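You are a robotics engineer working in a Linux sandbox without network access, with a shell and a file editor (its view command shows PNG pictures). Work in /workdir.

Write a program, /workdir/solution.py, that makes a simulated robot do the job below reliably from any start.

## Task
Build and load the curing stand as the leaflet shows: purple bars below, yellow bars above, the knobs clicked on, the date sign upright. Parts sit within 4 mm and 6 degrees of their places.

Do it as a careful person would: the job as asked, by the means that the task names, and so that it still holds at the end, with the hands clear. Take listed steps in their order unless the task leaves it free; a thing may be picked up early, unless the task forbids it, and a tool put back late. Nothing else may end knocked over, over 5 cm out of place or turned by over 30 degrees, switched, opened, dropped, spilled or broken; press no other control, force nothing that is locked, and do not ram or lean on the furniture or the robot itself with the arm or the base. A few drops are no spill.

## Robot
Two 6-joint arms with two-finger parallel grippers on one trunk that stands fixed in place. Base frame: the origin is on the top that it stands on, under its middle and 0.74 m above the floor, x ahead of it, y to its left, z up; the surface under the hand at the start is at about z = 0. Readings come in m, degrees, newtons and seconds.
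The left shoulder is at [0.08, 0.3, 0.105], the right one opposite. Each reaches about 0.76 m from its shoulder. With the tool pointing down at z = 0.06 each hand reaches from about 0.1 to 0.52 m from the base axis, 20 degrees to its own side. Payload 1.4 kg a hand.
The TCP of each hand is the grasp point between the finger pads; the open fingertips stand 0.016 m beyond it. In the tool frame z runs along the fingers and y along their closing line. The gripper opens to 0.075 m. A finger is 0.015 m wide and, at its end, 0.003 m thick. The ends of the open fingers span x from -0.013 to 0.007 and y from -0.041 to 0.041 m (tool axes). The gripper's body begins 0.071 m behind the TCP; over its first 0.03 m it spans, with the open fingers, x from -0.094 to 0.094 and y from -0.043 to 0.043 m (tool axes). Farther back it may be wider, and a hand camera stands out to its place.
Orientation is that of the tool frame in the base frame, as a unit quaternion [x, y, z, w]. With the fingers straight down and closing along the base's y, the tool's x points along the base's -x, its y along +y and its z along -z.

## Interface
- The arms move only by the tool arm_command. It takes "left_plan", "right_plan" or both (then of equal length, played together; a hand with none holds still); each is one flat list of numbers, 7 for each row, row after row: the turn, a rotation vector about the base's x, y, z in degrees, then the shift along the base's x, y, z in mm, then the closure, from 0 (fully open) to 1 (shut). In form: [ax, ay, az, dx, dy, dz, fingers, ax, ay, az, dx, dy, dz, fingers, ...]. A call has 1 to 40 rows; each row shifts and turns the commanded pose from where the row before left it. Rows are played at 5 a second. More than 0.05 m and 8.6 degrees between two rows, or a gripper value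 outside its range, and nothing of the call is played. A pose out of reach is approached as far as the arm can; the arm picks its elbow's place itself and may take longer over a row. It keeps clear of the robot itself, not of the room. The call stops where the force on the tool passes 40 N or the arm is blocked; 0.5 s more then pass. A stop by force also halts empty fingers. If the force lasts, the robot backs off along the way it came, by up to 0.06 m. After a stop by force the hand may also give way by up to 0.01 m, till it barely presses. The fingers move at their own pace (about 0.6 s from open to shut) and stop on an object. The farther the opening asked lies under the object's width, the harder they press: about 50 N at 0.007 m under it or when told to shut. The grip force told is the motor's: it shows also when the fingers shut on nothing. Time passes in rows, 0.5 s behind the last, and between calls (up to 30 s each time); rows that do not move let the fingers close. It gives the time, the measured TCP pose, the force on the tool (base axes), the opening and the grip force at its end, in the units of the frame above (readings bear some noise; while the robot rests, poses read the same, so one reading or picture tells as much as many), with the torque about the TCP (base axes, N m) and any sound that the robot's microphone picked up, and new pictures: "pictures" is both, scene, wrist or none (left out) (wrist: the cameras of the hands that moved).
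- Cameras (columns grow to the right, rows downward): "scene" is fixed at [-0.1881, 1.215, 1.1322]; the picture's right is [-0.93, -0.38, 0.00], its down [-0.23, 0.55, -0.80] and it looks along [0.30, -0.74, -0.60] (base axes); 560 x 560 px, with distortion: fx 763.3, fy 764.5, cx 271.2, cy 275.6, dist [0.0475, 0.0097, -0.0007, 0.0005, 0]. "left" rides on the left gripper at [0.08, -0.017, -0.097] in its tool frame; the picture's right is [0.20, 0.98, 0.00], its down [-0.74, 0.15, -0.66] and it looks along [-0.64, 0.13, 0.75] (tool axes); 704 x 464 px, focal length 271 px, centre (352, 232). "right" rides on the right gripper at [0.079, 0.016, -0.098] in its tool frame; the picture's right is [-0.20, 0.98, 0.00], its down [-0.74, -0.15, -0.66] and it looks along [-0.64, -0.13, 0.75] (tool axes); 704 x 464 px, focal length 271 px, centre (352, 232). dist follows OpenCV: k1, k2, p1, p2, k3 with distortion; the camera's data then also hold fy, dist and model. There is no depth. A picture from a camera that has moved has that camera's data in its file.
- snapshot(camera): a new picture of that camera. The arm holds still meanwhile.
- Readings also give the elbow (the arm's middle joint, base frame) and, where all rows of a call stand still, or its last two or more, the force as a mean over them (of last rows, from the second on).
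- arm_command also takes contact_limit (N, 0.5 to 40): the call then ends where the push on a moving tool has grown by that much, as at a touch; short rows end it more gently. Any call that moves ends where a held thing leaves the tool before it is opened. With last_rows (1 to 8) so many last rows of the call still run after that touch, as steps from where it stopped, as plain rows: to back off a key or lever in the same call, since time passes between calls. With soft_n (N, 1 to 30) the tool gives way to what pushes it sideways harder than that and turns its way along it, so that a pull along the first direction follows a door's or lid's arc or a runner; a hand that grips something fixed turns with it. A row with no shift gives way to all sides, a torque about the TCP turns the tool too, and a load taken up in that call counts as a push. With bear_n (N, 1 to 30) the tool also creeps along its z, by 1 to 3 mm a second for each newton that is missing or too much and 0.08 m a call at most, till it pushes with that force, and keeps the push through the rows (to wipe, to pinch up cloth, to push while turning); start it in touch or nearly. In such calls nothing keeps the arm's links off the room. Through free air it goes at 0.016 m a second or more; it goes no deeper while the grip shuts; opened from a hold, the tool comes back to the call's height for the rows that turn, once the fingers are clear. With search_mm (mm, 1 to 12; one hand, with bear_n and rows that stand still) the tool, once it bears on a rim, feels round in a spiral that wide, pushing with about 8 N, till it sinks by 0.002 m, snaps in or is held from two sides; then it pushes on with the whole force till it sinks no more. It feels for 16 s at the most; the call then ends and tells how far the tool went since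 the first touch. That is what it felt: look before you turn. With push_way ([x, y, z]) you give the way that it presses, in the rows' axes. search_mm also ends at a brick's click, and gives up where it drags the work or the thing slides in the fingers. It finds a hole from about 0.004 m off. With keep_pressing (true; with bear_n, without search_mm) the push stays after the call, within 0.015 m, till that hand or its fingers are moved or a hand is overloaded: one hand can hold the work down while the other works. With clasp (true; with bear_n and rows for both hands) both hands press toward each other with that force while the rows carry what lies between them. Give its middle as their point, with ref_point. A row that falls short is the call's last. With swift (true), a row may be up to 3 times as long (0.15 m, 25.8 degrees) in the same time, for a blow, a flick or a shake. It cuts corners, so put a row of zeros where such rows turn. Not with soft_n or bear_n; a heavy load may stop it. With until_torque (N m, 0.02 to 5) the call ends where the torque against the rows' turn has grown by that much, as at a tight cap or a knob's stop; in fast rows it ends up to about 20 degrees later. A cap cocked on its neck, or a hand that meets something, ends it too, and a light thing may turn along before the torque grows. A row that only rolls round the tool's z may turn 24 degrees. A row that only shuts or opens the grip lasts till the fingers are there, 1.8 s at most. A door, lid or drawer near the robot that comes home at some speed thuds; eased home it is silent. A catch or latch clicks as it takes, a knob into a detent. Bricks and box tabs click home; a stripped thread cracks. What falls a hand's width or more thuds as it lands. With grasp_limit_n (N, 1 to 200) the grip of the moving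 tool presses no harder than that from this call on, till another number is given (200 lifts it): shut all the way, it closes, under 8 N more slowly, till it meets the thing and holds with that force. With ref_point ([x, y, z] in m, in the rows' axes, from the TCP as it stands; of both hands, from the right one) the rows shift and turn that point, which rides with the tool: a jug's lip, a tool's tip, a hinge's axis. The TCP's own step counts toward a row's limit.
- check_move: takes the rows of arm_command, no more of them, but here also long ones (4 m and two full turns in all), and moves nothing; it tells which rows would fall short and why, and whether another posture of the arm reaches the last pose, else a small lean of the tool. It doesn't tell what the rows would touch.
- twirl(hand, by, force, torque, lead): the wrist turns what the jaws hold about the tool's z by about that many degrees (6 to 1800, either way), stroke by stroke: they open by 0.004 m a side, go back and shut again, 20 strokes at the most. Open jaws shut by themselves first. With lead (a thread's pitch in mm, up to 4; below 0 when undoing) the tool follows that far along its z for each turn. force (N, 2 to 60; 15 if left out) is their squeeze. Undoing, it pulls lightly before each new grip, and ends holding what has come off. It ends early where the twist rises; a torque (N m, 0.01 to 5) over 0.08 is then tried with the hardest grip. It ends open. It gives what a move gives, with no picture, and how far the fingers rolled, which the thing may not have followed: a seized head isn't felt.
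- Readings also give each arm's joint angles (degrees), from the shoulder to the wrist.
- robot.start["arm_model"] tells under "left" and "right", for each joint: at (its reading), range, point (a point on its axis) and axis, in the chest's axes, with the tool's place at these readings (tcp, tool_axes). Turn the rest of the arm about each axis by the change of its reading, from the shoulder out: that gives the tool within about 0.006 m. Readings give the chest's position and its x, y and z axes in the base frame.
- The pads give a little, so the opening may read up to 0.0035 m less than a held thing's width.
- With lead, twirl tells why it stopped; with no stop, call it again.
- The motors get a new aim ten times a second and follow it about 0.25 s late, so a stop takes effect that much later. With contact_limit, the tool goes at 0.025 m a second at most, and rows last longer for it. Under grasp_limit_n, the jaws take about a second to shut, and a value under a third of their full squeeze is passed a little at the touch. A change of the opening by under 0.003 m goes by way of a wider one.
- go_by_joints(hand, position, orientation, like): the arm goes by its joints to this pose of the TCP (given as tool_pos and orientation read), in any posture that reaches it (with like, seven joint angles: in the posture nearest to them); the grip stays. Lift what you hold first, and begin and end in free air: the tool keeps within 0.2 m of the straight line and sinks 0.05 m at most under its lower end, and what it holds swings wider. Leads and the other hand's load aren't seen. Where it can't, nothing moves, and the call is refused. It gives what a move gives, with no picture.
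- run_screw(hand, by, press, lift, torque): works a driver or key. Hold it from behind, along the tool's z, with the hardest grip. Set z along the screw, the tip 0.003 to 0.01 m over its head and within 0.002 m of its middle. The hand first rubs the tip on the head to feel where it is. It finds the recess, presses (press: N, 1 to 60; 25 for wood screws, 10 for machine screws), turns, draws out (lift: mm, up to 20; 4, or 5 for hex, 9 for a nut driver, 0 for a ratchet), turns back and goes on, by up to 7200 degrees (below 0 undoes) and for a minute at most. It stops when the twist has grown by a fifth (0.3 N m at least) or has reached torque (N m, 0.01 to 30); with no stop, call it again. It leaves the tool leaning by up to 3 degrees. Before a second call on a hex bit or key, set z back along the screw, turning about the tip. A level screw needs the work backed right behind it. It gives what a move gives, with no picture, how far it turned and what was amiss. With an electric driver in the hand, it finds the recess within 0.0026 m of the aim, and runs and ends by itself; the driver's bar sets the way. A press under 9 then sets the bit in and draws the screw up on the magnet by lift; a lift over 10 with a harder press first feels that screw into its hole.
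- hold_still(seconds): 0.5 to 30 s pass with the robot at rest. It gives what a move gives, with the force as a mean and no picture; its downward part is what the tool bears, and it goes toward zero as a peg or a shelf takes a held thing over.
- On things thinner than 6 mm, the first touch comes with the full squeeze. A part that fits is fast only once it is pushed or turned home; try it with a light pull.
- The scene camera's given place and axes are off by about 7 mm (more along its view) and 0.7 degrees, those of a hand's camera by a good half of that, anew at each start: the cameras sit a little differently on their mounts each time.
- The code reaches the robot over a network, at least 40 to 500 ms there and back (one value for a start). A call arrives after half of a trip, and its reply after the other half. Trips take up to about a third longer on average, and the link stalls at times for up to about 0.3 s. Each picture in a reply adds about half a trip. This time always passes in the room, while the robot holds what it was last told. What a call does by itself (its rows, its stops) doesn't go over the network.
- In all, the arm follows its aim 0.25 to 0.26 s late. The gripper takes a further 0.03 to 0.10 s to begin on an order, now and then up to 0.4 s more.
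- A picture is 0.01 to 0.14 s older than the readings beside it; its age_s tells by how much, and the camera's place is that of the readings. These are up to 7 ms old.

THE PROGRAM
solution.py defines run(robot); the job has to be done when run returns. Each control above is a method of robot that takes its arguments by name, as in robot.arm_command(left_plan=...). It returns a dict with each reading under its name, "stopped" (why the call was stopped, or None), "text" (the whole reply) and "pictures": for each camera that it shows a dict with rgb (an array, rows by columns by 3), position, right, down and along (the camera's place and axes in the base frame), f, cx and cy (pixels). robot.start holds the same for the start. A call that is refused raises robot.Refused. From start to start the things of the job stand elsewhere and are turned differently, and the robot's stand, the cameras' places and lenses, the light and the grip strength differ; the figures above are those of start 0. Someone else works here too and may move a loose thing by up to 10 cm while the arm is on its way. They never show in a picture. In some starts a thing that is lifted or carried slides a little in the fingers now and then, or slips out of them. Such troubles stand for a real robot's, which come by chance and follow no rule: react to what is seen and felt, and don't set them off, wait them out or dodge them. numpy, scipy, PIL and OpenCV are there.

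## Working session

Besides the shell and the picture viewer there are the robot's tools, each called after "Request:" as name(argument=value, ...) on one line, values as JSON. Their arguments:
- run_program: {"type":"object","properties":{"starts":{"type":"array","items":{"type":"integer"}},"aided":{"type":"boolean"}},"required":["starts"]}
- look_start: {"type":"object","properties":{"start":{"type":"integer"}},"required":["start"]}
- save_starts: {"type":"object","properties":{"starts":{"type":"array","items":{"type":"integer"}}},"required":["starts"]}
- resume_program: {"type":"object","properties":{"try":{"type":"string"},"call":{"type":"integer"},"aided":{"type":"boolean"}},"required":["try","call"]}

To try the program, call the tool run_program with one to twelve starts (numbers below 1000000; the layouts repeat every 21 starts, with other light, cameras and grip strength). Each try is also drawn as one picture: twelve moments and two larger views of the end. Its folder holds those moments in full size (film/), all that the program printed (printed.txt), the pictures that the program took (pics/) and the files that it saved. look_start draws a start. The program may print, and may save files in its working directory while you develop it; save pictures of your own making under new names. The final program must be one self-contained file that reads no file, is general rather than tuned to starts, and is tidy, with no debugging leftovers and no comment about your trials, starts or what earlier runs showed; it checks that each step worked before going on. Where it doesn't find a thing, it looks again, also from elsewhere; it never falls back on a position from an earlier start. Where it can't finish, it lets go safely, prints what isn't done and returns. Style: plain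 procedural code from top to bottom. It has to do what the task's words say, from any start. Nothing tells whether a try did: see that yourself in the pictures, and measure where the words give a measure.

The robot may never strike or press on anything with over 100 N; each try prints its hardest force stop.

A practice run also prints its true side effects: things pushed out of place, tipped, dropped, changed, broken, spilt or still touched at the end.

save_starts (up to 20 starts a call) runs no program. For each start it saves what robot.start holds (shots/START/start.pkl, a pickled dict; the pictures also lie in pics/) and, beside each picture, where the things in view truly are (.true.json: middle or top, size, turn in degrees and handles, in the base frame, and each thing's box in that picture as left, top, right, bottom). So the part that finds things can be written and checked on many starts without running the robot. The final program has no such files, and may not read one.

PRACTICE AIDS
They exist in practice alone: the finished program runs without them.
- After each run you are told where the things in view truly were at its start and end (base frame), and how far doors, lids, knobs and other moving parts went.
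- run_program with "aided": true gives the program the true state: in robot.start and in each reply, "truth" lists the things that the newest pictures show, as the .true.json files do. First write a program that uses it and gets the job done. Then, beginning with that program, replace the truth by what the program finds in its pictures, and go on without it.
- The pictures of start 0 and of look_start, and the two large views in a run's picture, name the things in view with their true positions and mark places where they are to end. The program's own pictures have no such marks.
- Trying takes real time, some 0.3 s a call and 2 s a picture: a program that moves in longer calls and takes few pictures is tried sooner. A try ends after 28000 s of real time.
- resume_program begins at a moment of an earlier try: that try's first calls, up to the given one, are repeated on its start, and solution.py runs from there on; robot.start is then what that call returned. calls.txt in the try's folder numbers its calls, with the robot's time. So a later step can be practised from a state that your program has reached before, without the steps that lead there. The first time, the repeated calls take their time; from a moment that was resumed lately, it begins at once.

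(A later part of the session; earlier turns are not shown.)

```bash
cd /workdir; ls; wc -l src/*; ls dev; ls runs | tail -30
```

```text
dev
pics
runs
shots
solution.py
src
start0
tmp
  161 src/s1_arm.py
  110 src/s2_shapes.py
  229 src/s3_see.py
  121 src/s4_cal.py
  148 src/s5_find.py
  250 src/s6_plan.py
  154 src/s7_move.py
  143 src/s8_survey.py
  294 src/s9_work.py
 1610 total
armfit.py
build.py
c.py
col.py
data.py
e.py
ed.py
fing.py
fric.py
geo.py
hook.py
joint.py
k.py
kin.py
ld.py
lg.py
m_self.py
m_sign.py
mont.py
pf.py
pj.py
plan_survey.py
ref.py
resume.txt
rough.py
scenes.py
sfm.py
summ.py
sv.py
t1.py
t_a.py
t_b.py
t_c.py
t_cal.py
t_cal2.py
t_cal3.py
t_cal4.py
t_d.py
t_e.py
t_f.py
t_g.py
t_h.py
t_i.py
t_j.py
t_mount.py
t_ov.py
t_pairs.py
t_small.py
top.py
u1.py
u2.py
u3.py
u4.py
u5.py
u6.py
u7.py
u8.py
v1.py
v10.py
v2.py
v3.py
v4.py
v5.py
v6.py
v7.py
v8.py
v9.py
w1.py
x1.py
x2.py
x3.py
x4.py
x5.py
003_start2
004_start2
005_start13
005_start14
005_start16
005_start6
006_start2
007_start21
007_start22
007_start24
007_start25
007_start26
007_start29
007_start32
008_start37
009_start37
010_start37
011_start37
012_start37
013_start44
013_start53
013_start55
014_start44
015_start43
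015_start44
015_start45
015_start51
015_start53
015_start55
015_start60
```

```bash
cd /workdir; cat src/s1*; cat src/s2*
```

```text
"""Builds and loads the soap curing stand with two arms and their hand cameras.

The program calibrates both arms on a survey of the table, finds the parts by colour and by
their edges, and then follows the leaflet: purple bars, posts, deck, knobs, yellow bars, sign.
Lengths are in m (the drawings of the parts in mm), angles in degrees, poses are 4 x 4 matrices.
"""
import cv2
import numpy as np
from scipy import ndimage
from scipy.spatial import ConvexHull
from scipy.spatial.transform import Rotation

# ---------------------------------------------------------------- poses

X, Y, Z = 0, 1, 2
RANDOM = np.random.default_rng(0)


def turn(axis, degrees):
    angle = np.radians(degrees)
    T = np.zeros(np.shape(angle) + (4, 4)) + np.eye(4)
    i, j = (axis + 1) % 3, (axis + 2) % 3
    T[..., i, i] = T[..., j, j] = np.cos(angle)
    T[..., j, i], T[..., i, j] = np.sin(angle), -np.sin(angle)
    return T


def shift(x, y, z):
    T = np.zeros(np.broadcast(x, y, z).shape + (4, 4)) + np.eye(4)
    T[..., 0, 3], T[..., 1, 3], T[..., 2, 3] = x, y, z
    return T


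def up(T, height):
    return shift(0, 0, height) @ T


def inv(T):
    return np.linalg.inv(T)


def apply(T, points):
    return points @ np.swapaxes(T[..., :3, :3], -1, -2) + T[..., None, :3, 3]


def unit(v):
    return v / np.maximum(np.linalg.norm(v, axis=-1, keepdims=True), 1e-12)


def moved(T, step):
    """T turned about its own origin by step[:3] (radians, base axes) and shifted by step[3:]."""
    out = shift(*(T[:3, 3] + step[3:]))
    out[:3, :3] = Rotation.from_rotvec(step[:3]).as_matrix() @ T[:3, :3]
    return out


def step_between(A, B):
    return np.r_[Rotation.from_matrix(B[:3, :3] @ A[:3, :3].T).as_rotvec(), B[:3, 3] - A[:3, 3]]


def carried_to(lever):
    """What a body's step does at a point that lies so far from its origin."""
    J = np.eye(6)
    J[3:, :3] = np.cross(np.eye(3), lever).T
    return J


def spread(tilt, yaw, across, height):
    """Standard deviations of a step, from degrees and mm."""
    return np.r_[np.radians([tilt, tilt, yaw]), np.array([across, across, height]) / 1000]


# ---------------------------------------------------------------- the arms

SIDE = {"left": 1.0, "right": -1.0}
SENSE = {"left": np.array([-1.0, 1, 1, 1, 1, 1]), "right": np.array([1.0, 1, 1, 1, -1, -1])}
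ZERO = np.array([0.0, 0, 90, 90, 90, 0])
LOW = np.array([-148.0, -88, 28, -88, 2, -118])
HIGH = np.array([173.0, 118, 175, 88, 178, 118])
DOWN = turn(Y, 180)
FLANGE = shift(-0.044, 0, -0.1663) @ DOWN
GIVE = np.array([0, 0.045, 0.12, 0.35, 1.0, 0])  # degrees that a joint bends for each N m
FOOT = {hand: shift(0.06, 0.3 * side, 0) for hand, side in SIDE.items()}
# The true foot and the joint offsets come from the calibration; mount, command and reading are added later.
ARMS = {hand: dict(foot=FOOT[hand] @ turn(Y, -1), offsets=np.zeros(6)) for hand in SIDE}


def arm_frames(hand, q, told=False):
    """Shoulder, elbow, forearm's end, wrist and tool for joint angles q: the true ones, or as the robot tells them."""
    a = (np.asarray(q, float) - ZERO) * SENSE[hand]
    shoulder = (FOOT[hand] if told else ARMS[hand]["foot"]) @ turn(Z, a[..., 0]) @ shift(0.02, 0, 0.105)
    elbow = shoulder @ turn(Y, a[..., 1]) @ shift(0, 0, 0.264)
    forearm = elbow @ turn(Y, a[..., 2]) @ shift(0.245, 0, 0.06)
    wrist = forearm @ turn(Y, a[..., 3]) @ shift(0, 0, -0.074)
    return shoulder, elbow, forearm, wrist, wrist @ turn(X, a[..., 4]) @ turn(Z, a[..., 5]) @ FLANGE


def tool_of(hand, q, told=False):
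    return arm_frames(hand, q, told)[-1]


def joints_of(hand, T, told=False):
    """Joint angles for tool poses T; NaN where they are out of reach."""
    wrist = inv(FOOT[hand] if told else ARMS[hand]["foot"]) @ T @ inv(FLANGE)
    w = wrist[..., :3, 3] - [0, 0, 0.105]
    swing = np.arctan2(w[..., 1], w[..., 0])
    M = turn(Z, -np.degrees(swing)) @ wrist
    pitch = np.arctan2(M[..., 0, 2], M[..., 2, 2])
    u = np.hypot(w[..., 0], w[..., 1]) - 0.02 + 0.074 * np.sin(pitch)
    v = w[..., 2] + 0.074 * np.cos(pitch)
    upper, lower = 0.264, np.hypot(0.245, 0.06)
    cosine = (u * u + v * v - upper**2 - lower**2) / (2 * upper * lower)
    bend = np.arccos(np.where(np.abs(cosine) <= 1, cosine, np.nan))
    lift = np.arctan2(u, v) - np.arctan2(lower * np.sin(bend), upper + lower * np.cos(bend))
    fold = bend - np.arctan2(0.245, 0.06)
    sway, roll = -np.arcsin(np.clip(M[..., 1, 2], -1, 1)), np.arctan2(M[..., 1, 0], M[..., 1, 1])
    return np.degrees(np.stack([swing, lift, fold, pitch - lift - fold, sway, roll], -1)) * SENSE[hand] + ZERO


def sag(hand, q):
    """How far the joints bend under the arm's own weight; the readings do not show it."""
    frames = arm_frames(hand, q)
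    points = [F[..., :3, 3] for F in frames[:4]] + [(frames[4] @ [-0.03, 0, -0.11, 1])[..., :3]]
    masses = [0.7, 1.2, 0.95, 0.4, 0.9]
    torque = np.zeros(np.shape(q))
    for k in range(4):
        axis = frames[k][..., :3, X if k == 3 else Y]
        lever = sum(m * (p - points[k]) for m, p in zip(masses[k + 1:], points[k + 1:]))
        torque[..., k + 1] = -9.81 * np.cross(axis, lever)[..., Z]
    return GIVE * torque * SENSE[hand]


def true_joints(hand, read):
    return read + ARMS[hand]["offsets"] + sag(hand, read)


def read_joints(hand, true):
    rough = true - ARMS[hand]["offsets"]
    return rough - sag(hand, rough)


def room(hand, q):
    """Degrees left to the nearest joint limit, for true joint angles q."""
    read = read_joints(hand, q)
    return np.nan_to_num(np.minimum(read - LOW, HIGH - read).min(-1), nan=-99.0)


def told_tool(reply, hand):
    T = shift(*reply[hand + "_tool_pos"])
    T[:3, :3] = Rotation.from_quat(reply[hand + "_orientation"]).as_matrix()
    return T


def told_camera(picture):
    C = shift(*picture["position"])
    C[:3, :3] = Rotation.from_matrix(np.c_[picture["right"], picture["down"], picture["along"]]).as_matrix()
    return C


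def told_joints(reply, hand):
    return joints_of(hand, told_tool(reply, hand), told=True)
from s1_arm import *


# ---------------------------------------------------------------- shapes

def box(x0, x1, y0, y1, z0, z1):
    return np.array([[x, y, z] for x in (x0, x1) for y in (y0, y1) for z in (z0, z1)], float)


def lathe(*profile, sides=20):
    """Corners of a round solid about z, from pairs of radius and height."""
    angles = np.arange(sides) * 2 * np.pi / sides
    return np.array([[r * np.cos(a), r * np.sin(a), z] for r, z in profile for a in angles])


def make_shape(solids, holes=(), gap=2.5):
    """Faces, bounding boxes and points along the edges of convex solids with round holes."""
    planes, edges = [], []
    for k, corners in enumerate(solids):
        hull = ConvexHull(corners)
        planes.append(np.unique(hull.equations.round(6), axis=0) * [1, 1, 1, 0.001])
        for f, triangle in enumerate(hull.simplices):
            for m, g in enumerate(hull.neighbors[f]):
                normals = hull.equations[[f, g], :3]
                if f < g and normals[0] @ normals[1] < 0.9995:
                    a, b = corners[np.delete(triangle, m)]
                    count = max(1, int(np.linalg.norm(b - a) / gap))
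                    for t in (np.arange(count) + 0.5) / count:
                        edges.append(np.r_[(a + t * (b - a)) / 1000, unit(b - a), normals.ravel(), k])
    edges = np.array(edges)
    for k, faces in enumerate(planes):
        heights = edges[:, :3] @ faces[:, :3].T + faces[:, 3]
        parallel = np.maximum(edges[:, 6:9] @ faces[:, :3].T, edges[:, 9:12] @ faces[:, :3].T) > 0.999
        flush = (heights.max(1) < 1e-5) & (parallel & (heights > -1e-5)).any(1)
        edges = edges[(edges[:, 12] == k) | ~(flush | (heights.max(1) < -1e-5))]
    for x, y, z, r in holes:
        rim = [np.r_[([x, y, z] + r * p) / 1000, -p[1], p[0], 0, 0, 0, 1, 0, 0, 1, -1] for p in lathe((1, 0))]
        edges = np.vstack([edges, rim])
    low, high = np.array([[c.min(0), c.max(0)] for c in solids]).transpose(1, 0, 2) / 1000
    return dict(solids=[c / 1000 for c in solids], planes=planes, middles=(low + high) / 2, halves=(high - low) / 2,
                points=edges[:, :3], tangents=edges[:, 3:6], normals=edges[:, 6:12].reshape(-1, 2, 3),
                sharp=((edges[:, 6:9] * edges[:, 9:12]).sum(1) < 0.8) | (edges[:, 12] < 0))


def finger_solids(side, apart=0.0):
    cuts = [box(back, 7, side * (apart + inner), side * (apart + outer), z, z)[::2] for z, back, inner, outer in
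            ((13.2, -2.6, -1.0, 1.8), (6, -11.4, -0.8, 3.1), (-13, -28, 0, 6.5), (-50, -58, 1.6, 22), (-62, -62, 2, 23.5))]
    return [np.vstack(pair) for pair in zip(cuts, cuts[1:])]


def jaw_outline(apart):
    """Both fingers, with only the edges that stand out against the room."""
    shape = make_shape(finger_solids(1, apart) + finger_solids(-1, apart), gap=1.5)
    points = shape["points"] * 1000
    use = (points[:, Z] > -45) & ((apart > 0) | ((points[:, X] > 6) & (np.abs(points[:, Y]) > 1.7)))
    return dict(shape, sharp=np.zeros(use.sum(), bool), **{key: shape[key][use] for key in ("points", "tangents", "normals")})


def frame_solids(feet, floor):
    """A slatted frame, long along x, with four pockets whose floor lies at that height."""
    solids, top = [], floor + 6
    for s in (1, -1):
        solids += [box(s * 108, s * 136, -55, 55, feet, floor), box(-108, 108, s * 28, s * 52, feet, floor),
                   box(-108, 108, s * 46.6, s * 52, floor, top)]
        for a, b in ((-100, -86.2), (-57.8, -38.2), (-9.8, 9.8), (38.2, 57.8), (86.2, 100)):
            solids.append(np.vstack([box(a, b, s * 28, s * 46.6, floor, top - 3), box(a + 3, b - 3, s * 28, s * 46.6, top, top)]))
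    return solids


def slot_solids(y):
    """The walls of a slot for the sign, with its middle at y."""
    return [solid for s in (1, -1) for solid in
            (box(-34, 34, y + s * 2.75, y + s * 7.75, 8, 20), box(s * 31, s * 34, y - 2.75, y + 2.75, 8, 20))]


CORNERS = [(122, 41), (-122, 41), (122, -41), (-122, -41)]
BAR = make_shape([box(-44.1, 44.1, -12.2, 12.2, -29.6, 29.6)])
POST = [lathe((10, 15.6), (10, 102)), lathe((4.9, 102), (4.9, 123), (3, 126)), lathe((3.9, 0), (5.9, 3), (5.9, 15.6))]
RACK = [box(-97, 97, -20, 20, 6, 22), box(-97, 97, -30, 30, 0, 6)]
RACK_HOLES = (-75, -25, 25, 75)
SHAPES = {
    "finger": make_shape(finger_solids(1) + [box(-90, 7, -33, 24, -71, -62)]),
    "thumb": make_shape(finger_solids(-1) + [box(-90, 7, -24, 33, -71, -62)]),
    "jaws": jaw_outline(37.5),
    "shut jaws": jaw_outline(0),
    "palm": make_shape([box(-94, 7, -43, 43, -101, -70)]),
    "base": make_shape(frame_solids(4.3, 20) + slot_solids(-74) + [box(-40, 40, -84, -52, 0.5, 8)],
                       [(x, y, 20, 6.2) for x, y in CORNERS]),
    "deck": make_shape(frame_solids(0.5, 12), [(x, y, 12, 5.7) for x, y in CORNERS]),
    "purple": BAR,
    "yellow": BAR,
    "post": make_shape(POST),
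    "knob": make_shape([lathe((11.5, 0), (11.5, 14), (10.8, 17), (8.8, 19.6), (5.8, 21.5), (3, 22.4), (0.4, 22.7))]),
    "sign": make_shape([box(-30, 30, -2, 2, 0, 45)]),
    "holder": make_shape(slot_solids(0) + [box(-36, 36, -20, 20, 0, 8)]),
    "rack": make_shape(RACK),
    "full rack": make_shape(RACK + [solid + [x, 0, 6] for x in RACK_HOLES for solid in POST[:2]]),
    "leaflet": make_shape([box(0, 8, -210, 210, 0, 300)], gap=6),
    "trunk": make_shape([lathe((47, 0), (47, 42)), lathe((33, 42), (33, 100)), box(-150, 15, -22, 22, 100, 500)], gap=20),
    "pedestal": make_shape([lathe((42, 0), (42, 150))], gap=20),
    "parked arm": make_shape([box(-150, 60, -50, 50, 130, 400), box(-120, 330, -60, 60, 220, 520)], gap=20),
}
MATERIAL = {"purple": "purple", "yellow": "yellow", "knob": "red", "sign": "dark", "leaflet": "paper"}


def gaps(points, thing):
    """How far the points are from the boxes round the thing's solids; below 0 inside."""
    shape = SHAPES[thing["kind"]]
    out = np.abs(apply(inv(thing["T"]), points)[..., None, :] - shape["middles"]) - shape["halves"]
    return (np.linalg.norm(np.maximum(out, 0), axis=-1) + np.minimum(out.max(-1), 0)).min(-1)
```

```bash
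cd /workdir; cat src/s3*; cat src/s4*
```

```text
from s2_shapes import *


# ---------------------------------------------------------------- pictures and edge fits

def ramp(x, start, end):
    return np.clip((x - start) / (end - start), 0, 1)


def project(view, points):
    c = (points - view["C"][:3, 3]) @ view["C"][:3, :3]
    return c[..., :2] / np.maximum(c[..., 2:], 1e-3) * view["f"] + view["centre"]


def in_frame(view, uv, border=0):
    return ((uv >= border) & (uv <= np.array(view["open"].shape[::-1]) - 1 - border)).all(-1)


def rays(view, uv):
    return unit(np.concatenate([(uv - view["centre"]) / view["f"], np.ones(uv.shape[:-1] + (1,))], -1)) @ view["C"][:3, :3].T


def depth_map(view, things):
    """How far along each pixel's ray the nearest of the things lies."""
    depth = np.full(view["open"].shape, np.inf, np.float32)
    for thing in things:
        shape, inside = SHAPES[thing["kind"]], dict(view, C=inv(thing["T"]) @ view["C"])
        for corners, faces in zip(shape["solids"], shape["planes"]):
            if apply(inv(inside["C"]), corners)[:, Z].min() > 0.005:
                outline = cv2.convexHull(project(inside, corners).round().astype(np.int32))
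                v, u = np.nonzero(cv2.fillConvexPoly(np.zeros(depth.shape, np.uint8), outline, 1))
                rate = rays(inside, np.c_[u, v]) @ faces[:, :3].T
                entry = np.where(rate < 0, faces @ inside["C"][:, 3] / np.maximum(-rate, 0.02), 0)
                depth[v, u] = np.minimum(depth[v, u], entry.max(1))
    return depth


def hand_parts(view):
    half = view["width"] / 2
    return [dict(kind=kind, T=view["tool"] @ shift(0, y, 0)) for kind, y in (("finger", half), ("thumb", -half), ("palm", 0))]


def place_view(view):
    """Works out where the hand and its camera were, by the present calibration."""
    view["tool"] = tool_of(view["hand"], true_joints(view["hand"], view["read"]))
    view["C"] = view["tool"] @ ARMS[view["hand"]]["mount"]


def make_view(reply, hand):
    """A hand's picture with the table's tint taken out, and how like each material its pixels are."""
    picture = reply["pictures"][hand]
    image = cv2.GaussianBlur(picture["rgb"].astype(np.float32), (0, 0), 0.6)
    view = dict(hand=hand, read=told_joints(reply, hand), width=reply[hand + "_gripper_width"],
                f=picture["f"], centre=np.array([picture["cx"], picture["cy"]]) - 0.5, open=image[..., 0] >= 0)
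    place_view(view)
    view["open"] = cv2.erode(depth_map(view, hand_parts(view)), np.ones((15, 15))) > 1
    way = rays(view, np.dstack(np.meshgrid(np.arange(image.shape[1]), np.arange(image.shape[0]))))
    ground = view["C"][:2, 3] + way[..., :2] * view["C"][2, 3] / np.maximum(-way[..., 2:], 1e-3)
    soft = cv2.GaussianBlur(image, (0, 0), 0.7)
    log = np.log(soft + 8)
    warmth, green = log[..., 0] - log[..., 2], log[..., 1] - (log[..., 0] + log[..., 2]) / 2
    grey = view["open"] & (np.abs(warmth - 0.1) < 0.35) & (np.abs(green) < 0.07) & (soft[..., 1] > 35) & (soft.max(2) < 235)
    table = grey & (np.abs(ground - [0.27, 0.05]) < [0.27, 0.65]).all(-1)
    table = table if table.sum() > 500 else grey
    tint, level = np.ones(3, np.float32), 120.0
    if table.any():
        table &= warmth <= np.percentile(warmth[table], 60)
        tint, level = np.median(soft[table] / soft[table][:, 1:2], axis=0), float(np.median(soft[table][:, 1]))
    R, G, B = cv2.split(soft / tint)
    chroma, hue = (R - B) / (0.5 * level + 0.5 * R), (G - B) / np.maximum(R - B, 4)
    warm = ramp(chroma, 0.14, 0.30) * ramp(hue, 0.30, 0.42)
    purple = ramp((np.minimum(R, 0.55 * B + 0.45 * R) - G) / (R + 25), 0.01, 0.045) * ramp(chroma, 0.55, 0.4)
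    red = ramp(chroma, 0.2, 0.45) * ramp(hue, 0.33, 0.22) * ramp((R - G) / (R + 10), 0.25, 0.4)
    view["image"] = image / tint
    dark = ramp(np.abs(chroma), 0.3, 0.14) * ramp(G / level, 0.75, 0.45)
    like = dict(warm=warm, purple=purple, red=red, yellow=warm * (0.5 + 0.5 * ramp(hue, 0.64, 0.74)),
                dark=dark, paper=ramp(G / level, 0.8, 1.9))
    view["like"] = {material: (255 * values).astype(np.uint8) for material, values in like.items()}
    return view


def hidden(eye, points, thing, grow):
    """Which of the points lie behind the thing, grown by so much, as seen from the eye."""
    shape, back = SHAPES[thing["kind"]], inv(thing["T"])
    eye = back[:3, :3] @ eye + back[:3, 3]
    sight = apply(back, points) - eye
    toward = shape["middles"] - eye
    near = (toward**2).sum(1) - (unit(sight) @ toward.T) ** 2 < (np.linalg.norm(shape["halves"], axis=1) + 0.003) ** 2
    out = np.zeros(len(points), bool)
    for k in np.nonzero(near.any(0))[0]:
        faces, i = shape["planes"][k], np.nonzero(near[:, k] & ~out)[0]
        rate = sight[i] @ faces[:, :3].T
        t = (grow - faces[:, :3] @ eye - faces[:, 3]) / np.where(np.abs(rate) < 1e-12, 1e-12, rate)
        out[i] = np.where(rate < 0, t, 0).max(1) < np.where(rate >= 0, t, 1).min(1)
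    return out


def seen_edges(view, thing, others):
    """The thing's edge points in the picture, their outward normals, and how a step shifts them."""
    shape, T, C = SHAPES[thing["kind"]], thing["T"], view["C"]
    facing = np.einsum("nkj,nj->nk", shape["normals"], (inv(T) @ C[:, 3])[:3] - shape["points"]) > 0
    i = np.nonzero((facing[:, 0] != facing[:, 1]) | (shape["sharp"] & facing[:, 0]))[0]
    points = apply(T, shape["points"][i])
    ok = in_frame(view, project(view, points), 4) & ((points - C[:3, 3]) @ C[:3, 2] > 0.02)
    ok[ok] = ~hidden(C[:3, 3], points[ok], thing, -0.0002)
    for other in others:
        if other is not thing and ok.any():
            ok[ok] = ~hidden(C[:3, 3], points[ok], other, 0.0008)
    i, points = i[ok], points[ok]
    uv = project(view, points)
    along = unit(project(view, points + 1e-4 * shape["tangents"][i] @ T[:3, :3].T) - uv)
    normal = along[:, ::-1] * [-1, 1]
    outward = project(view, points + 1e-4 * shape["normals"][i].sum(1) @ T[:3, :3].T) - uv
    normal *= np.where((outward * normal).sum(1) < 0, -1, 1)[:, None]
    c = (points - C[:3, 3]) @ C[:3, :3]
    slide = np.c_[normal, -(normal * c[:, :2]).sum(1) / c[:, 2]] * (view["f"] / c[:, 2:]) @ C[:3, :3].T
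    return dict(index=i, uv=uv, normal=normal, outline=facing[i, 0] != facing[i, 1],
                J=np.c_[np.cross(points - T[:3, 3], slide), slide])


def across(image, edges, reach):
    """The image's values along each edge point's normal, in steps of half a pixel."""
    steps = np.arange(-reach - 1, reach + 1.1, 0.5)[:, None]
    normal, total = edges["normal"][:, None], 0
    for aside in (-1, 0, 1):
        xy = (edges["uv"][:, None] + steps * normal + aside * normal[..., ::-1] * [-1, 1]).astype(np.float32)
        total = total + cv2.remap(image, xy, None, cv2.INTER_CUBIC, borderMode=cv2.BORDER_REPLICATE) / 3
    return total


def edge_strength(view, edges, reach):
    colours = across(view["image"], edges, reach)
    return np.linalg.norm(colours[:, 2:] - colours[:, :-2], axis=2)[:, 1:-1]


def edge_offsets(view, edges, sigma):
    """How far along its normal the nearest strong edge lies from each point, and its weight."""
    reach = int(2.5 * sigma + 2)
    G = edge_strength(view, edges, reach)
    steps = np.arange(-reach + 0.5, reach, 0.5)
    peaks = (G[:, 1:-1] >= G[:, :-2]) & (G[:, 1:-1] > G[:, 2:])
    score = peaks * np.sqrt(G[:, 1:-1]) * np.exp(-0.5 * (steps / sigma) ** 2)
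    n, j = np.arange(len(G)), score.argmax(1)
    before, top, after = G[n, j], G[n, j + 1], G[n, j + 2]
    offset = steps[j] + peaks[n, j] * 0.25 * (before - after) / np.minimum(before - 2 * top + after, -1e-6)
    return offset, peaks[n, j] * ramp(top, 2, 14) / (1 + (offset / (0.6 * sigma)) ** 2) ** 2


def likeness(view, kind):
    return view["like"][MATERIAL.get(kind, "warm")] / np.float32(255)


def edges_in(views, thing, others):
    """For each view, the seen edges of the thing and of what rides on it (kinds and poses in its frame)."""
    group = [thing] + [dict(kind=kind, T=thing["T"] @ T) for kind, T in thing.get("riders", ())]
    for view in views:
        for member in group:
            if thing["kind"] == "jaws":
                edges = seen_edges(view, thing if view["width"] > 0.07 else dict(thing, kind="shut jaws"), [])
            else:
                edges = seen_edges(view, member, list(others) + group[1:] + group[:member is not thing] + hand_parts(view))
            if len(edges["uv"]) >= 5:
                yield view, dict(edges, kind=member["kind"], J=edges["J"] @ carried_to(member["T"][:3, 3] - thing["T"][:3, 3]))


def search_pose(views, thing, sigma, others):
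    """Tries many poses round the thing's and keeps the one whose edges lie best on the pictures'."""
    tables, J = [], []
    for view, edges in edges_in(views, thing, others):
        strength = edge_strength(view, edges, 30)
        table = strength / (strength + 15) * np.where(edges["outline"], 1.0, 0.5)[:, None]
        if thing["kind"] != "jaws":
            like = across(likeness(view, edges["kind"]), edges, 30)
            table += 0.7 * (like[:, :-4] - like[:, 4:]) * edges["outline"][:, None]
        tables.append(table.astype(np.float32))
        J.append(edges["J"] * sigma)
    if not tables:
        return
    some = slice(None, None, 1 + sum(map(len, J)) // 700)
    table, J = np.vstack(tables)[some], np.vstack(J)[some]
    best, size = np.zeros((1, 6)), np.sqrt((J**2).sum(1).mean())
    for scale in (1.3, 0.6, 0.3, 0.15, 0.07):
        blurred = cv2.GaussianBlur(table, (0, 1), max(1.0, 0.4 * scale * size))
        tries = np.vstack([best, best[RANDOM.integers(len(best), size=500)] + scale * RANDOM.normal(size=(500, 6))])
        columns = np.clip(np.rint(2 * tries @ J.T + 60), 0, 120).astype(int)
        score = 120 * blurred[np.arange(len(J)), columns].mean(1) - 0.5 * (tries**2).sum(1)
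        best = tries[np.argsort(-score)[:5]]
    thing["T"] = moved(thing["T"], best[0] * sigma)


def edge_terms(view, edges, sigma):
    """Normal equations for the step that brings the edges onto the picture's."""
    offset, weight = edge_offsets(view, edges, sigma)
    weight = weight * min(1, 150 / len(weight)) / (0.6 * sigma) ** 2
    return edges["J"].T @ (edges["J"] * weight[:, None]), edges["J"].T @ (weight * offset)


def agreement(views, thing, others):
    """How well the pictures bear out the thing's outline and colour (0 to 1), and how much of it they show."""
    marks = [np.zeros(0)]
    for view, edges in edges_in(views, thing, others):
        mark = ramp(edge_offsets(view, edges, 2.2)[1], 0.05, 0.4)
        if thing["kind"] != "jaws":
            mark = mark * ramp(across(likeness(view, edges["kind"]), edges, 3)[:, :6].max(1), 0.05, 0.4)
        marks.append(mark[edges["outline"]])
    marks = np.concatenate(marks)
    return marks.sum() / (len(marks) + 2), len(marks)


def fit(views, thing, sigma, others=(), search=True):
    """Moves the thing, by about sigma at most, onto its edges in the views; gives the agreement."""
    first = thing["T"]
    if search:
        search_pose(views, thing, sigma, others)
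    for width in (2.0, 1.5, 1.0, 0.8):
        H, g = np.diag(1 / sigma**2), step_between(thing["T"], first) / sigma**2
        for view, edges in edges_in(views, thing, others):
            terms = edge_terms(view, edges, width)
            H, g = H + terms[0], g + terms[1]
        thing["T"] = moved(thing["T"], np.linalg.solve(H, g))
    thing["doubt"] = np.sqrt(np.diag(np.linalg.inv(H)))
    thing["match"], thing["shown"] = agreement(views, thing, others)
    return thing["match"]


def refit(views, thing, sigma, others):
    """A fitted copy of the thing; a far-off pose is taken only where it matches clearly better than a close one."""
    close, far = dict(thing), dict(thing)
    return far if fit(views, far, 3 * sigma, others) > fit(views, close, sigma, others) + 0.08 else close
from s3_see import *


# ---------------------------------------------------------------- calibration

# For each arm: six joint offsets, a step of its camera and a step of its foot.
CALIBRATION_SIGMA = np.tile(np.r_[0.8, 0.45, 0.6, 2.5, 2.5, 2.5, spread(0.15, 0.15, 0.5, 0.5), spread(0.2, 0.01, 7, 2.5)], 2)
CALIBRATION = np.zeros(36)
PLAY = spread(0.12, 0.12, 0.5, 0.5)


def calibrate_mount(hand, views):
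    """Finds the camera's true place on the hand from the outline of the open and shut fingers."""
    views = [dict(view, C=np.eye(4)) for view in views if view["hand"] == hand and not 0.002 < view["width"] < 0.07]
    tries = [dict(kind="jaws", T=inv(ARMS[hand]["mount"])) for _ in range(2)]
    best = max(tries, key=lambda jaws: fit(views, jaws, spread(0.2, 0.2, 3, 4.5)))
    fit(views, best, spread(0.2, 0.2, 2, 2), search=False)
    ARMS[hand]["mount"] = inv(best["T"])
    return best["match"]


def camera_jacobian(view):
    """How the view's camera moves with the calibration values."""
    hand, J = view["hand"], np.zeros((6, 36))
    k = 18 * list(SIDE).index(hand)
    nudged = tool_of(hand, true_joints(hand, view["read"]) + 0.01 * np.eye(6)) @ ARMS[hand]["mount"]
    J[:, k:k + 6] = np.array([step_between(view["C"], C) for C in nudged]).T / 0.01
    J[:3, k + 6:k + 9] = J[3:, k + 9:k + 12] = view["tool"][:3, :3]
    J[:, k + 12:k + 18] = carried_to(view["C"][:3, 3] - ARMS[hand]["foot"][:3, 3])
    return J


def adjust_arms(step, views):
    CALIBRATION[:] += step
    for hand, values in zip(SIDE, step.reshape(2, 18)):
        arm = ARMS[hand]
        arm.update(offsets=arm["offsets"] + values[:6], mount=moved(arm["mount"], values[6:12]), foot=moved(arm["foot"], values[12:]))
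    for view in views:
        place_view(view)


def calibration_prior():
    return np.diag(CALIBRATION_SIGMA**-2), -CALIBRATION / CALIBRATION_SIGMA**2


def find_features(view):
    grey = np.clip(view["image"].mean(2), 0, 255).astype(np.uint8)
    sift = cv2.SIFT_create(2000, contrastThreshold=0.012, enable_precise_upscale=True)
    keys, codes = sift.detectAndCompute(grey, view["open"].astype(np.uint8))
    if len(keys) < 2:
        return np.zeros((2, 2)), np.zeros((2, 128), np.float32)
    return np.array([key.pt for key in keys]), np.sqrt(codes / codes.sum(1, keepdims=True))


def match_features(views, features, band):
    """Pairs of views with the pixels that show the same spots; the sight lines may miss by band radians."""
    pairs = []
    for i, j in zip(*np.triu_indices(len(views), 1)):
        (a, b), (uv_a, codes_a), (uv_b, codes_b) = (views[i], views[j]), features[i], features[j]
        ray_a, ray_b, line = rays(a, uv_a), rays(b, uv_b), unit(b["C"][:3, 3] - a["C"][:3, 3])
        near = np.abs(unit(np.cross(line, ray_a)) @ ray_b.T) < band
        near &= np.arccos(ray_b @ line) > np.arccos(ray_a @ line)[:, None] - band
        unlike = np.where(near, 1 - codes_a @ codes_b.T, 1.0)
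        two, nearest = np.partition(unlike, 1, axis=1)[:, :2], unlike.argmin(1)
        clear = (two[:, 0] < np.minimum(0.6 * two[:, 1], 0.13)) & (unlike.argmin(0)[nearest] == np.arange(len(nearest)))
        if clear.sum() >= 10:
            uv_a, uv_b = uv_a[clear], uv_b[nearest[clear]]
            flat = [(uv - view["centre"]) / view["f"] for uv, view in ((uv_a, a), (uv_b, b))]
            good = cv2.findEssentialMat(*flat, np.eye(3), cv2.USAC_ACCURATE, 0.999, 1 / a["f"])[1]
            if good is not None and good.sum() >= 10:
                pairs.append((a, b, uv_a[good.ravel() > 0], uv_b[good.ravel() > 0]))
    return pairs


def feature_terms(pairs, sigma):
    """Normal equations for the calibration step that makes the sight lines to the same spots meet."""
    H, g = np.zeros((36, 36)), np.zeros(36)
    for a, b, uv_a, uv_b in pairs:
        ray_a, ray_b, line = rays(a, uv_a), rays(b, uv_b), b["C"][:3, 3] - a["C"][:3, 3]
        side_a, side_b, normal = np.cross(ray_b, line), np.cross(line, ray_a), np.cross(ray_a, ray_b)
        size = np.sqrt((side_a**2).sum(1) + (side_b**2).sum(1)) + 1e-9
        miss = normal @ line / size
        J = np.c_[np.cross(ray_a, side_a), -normal] @ camera_jacobian(a) + np.c_[np.cross(ray_b, side_b), normal] @ camera_jacobian(b)
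        J = J / size[:, None]
        weight = min(1, 30 / len(miss)) / (1 + (miss / sigma) ** 2) ** 2 / (0.5 * sigma) ** 2
        H, g = H + J.T @ (J * weight[:, None]), g - J.T @ (weight * miss)
    return H, g


def calibrate_by_features(views):
    features = [find_features(view) for view in views]
    for band, sigmas in ((0.18, (6, 4, 3, 2, 1.5, 1, 1, 0.7, 0.7)), (0.04, (1, 1, 0.7, 0.7, 0.5, 0.5, 0.4, 0.4))):
        pairs = match_features(views, features, band)
        for sigma in np.radians(sigmas):
            (H0, g0), (H, g) = calibration_prior(), feature_terms(pairs, sigma)
            adjust_arms(np.linalg.solve(H0 + H, g0 + g), views)
    return pairs


def calibrate_by_things(views, things, pairs):
    """Refines the calibration and the places of things on the table together, on their edges."""
    size = 36 + 3 * len(things)
    for width in (3.5, 3.0, 2.5, 2.0, 1.5, 1.2, 1.0):
        H, g = np.diag(np.r_[np.zeros(36), np.tile([0.05, 0.005, 0.005], len(things)) ** -2.0]), np.zeros(size)
        for terms in (calibration_prior(), feature_terms(pairs, np.radians(0.8))):
            H[:36, :36], g[:36] = H[:36, :36] + terms[0], g[:36] + terms[1]
        for view in views:
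            camera = np.c_[camera_jacobian(view), np.zeros((6, size - 36)), np.eye(6)]
            A, b = np.diag(np.r_[np.zeros(size), PLAY**-2]), np.zeros(size + 6)
            for k, thing in enumerate(things):
                for _, edges in edges_in([view], thing, things):
                    J = -carried_to(thing["T"][:3, 3] - view["C"][:3, 3]) @ camera
                    J[2:5, 36 + 3 * k:39 + 3 * k] += np.eye(3)
                    terms = edge_terms(view, edges, width)
                    A, b = A + J.T @ terms[0] @ J, b + J.T @ terms[1]
            play = A[:size, size:] @ np.linalg.inv(A[size:, size:])
            H, g = H + A[:size, :size] - play @ A[size:, :size], g + b[:size] - play @ b[size:]
        step = np.linalg.solve(H, g)
        adjust_arms(step[:36], views)
        for thing, values in zip(things, step[36:].reshape(-1, 3)):
            thing["T"] = moved(thing["T"], np.r_[0, 0, values, 0])
```

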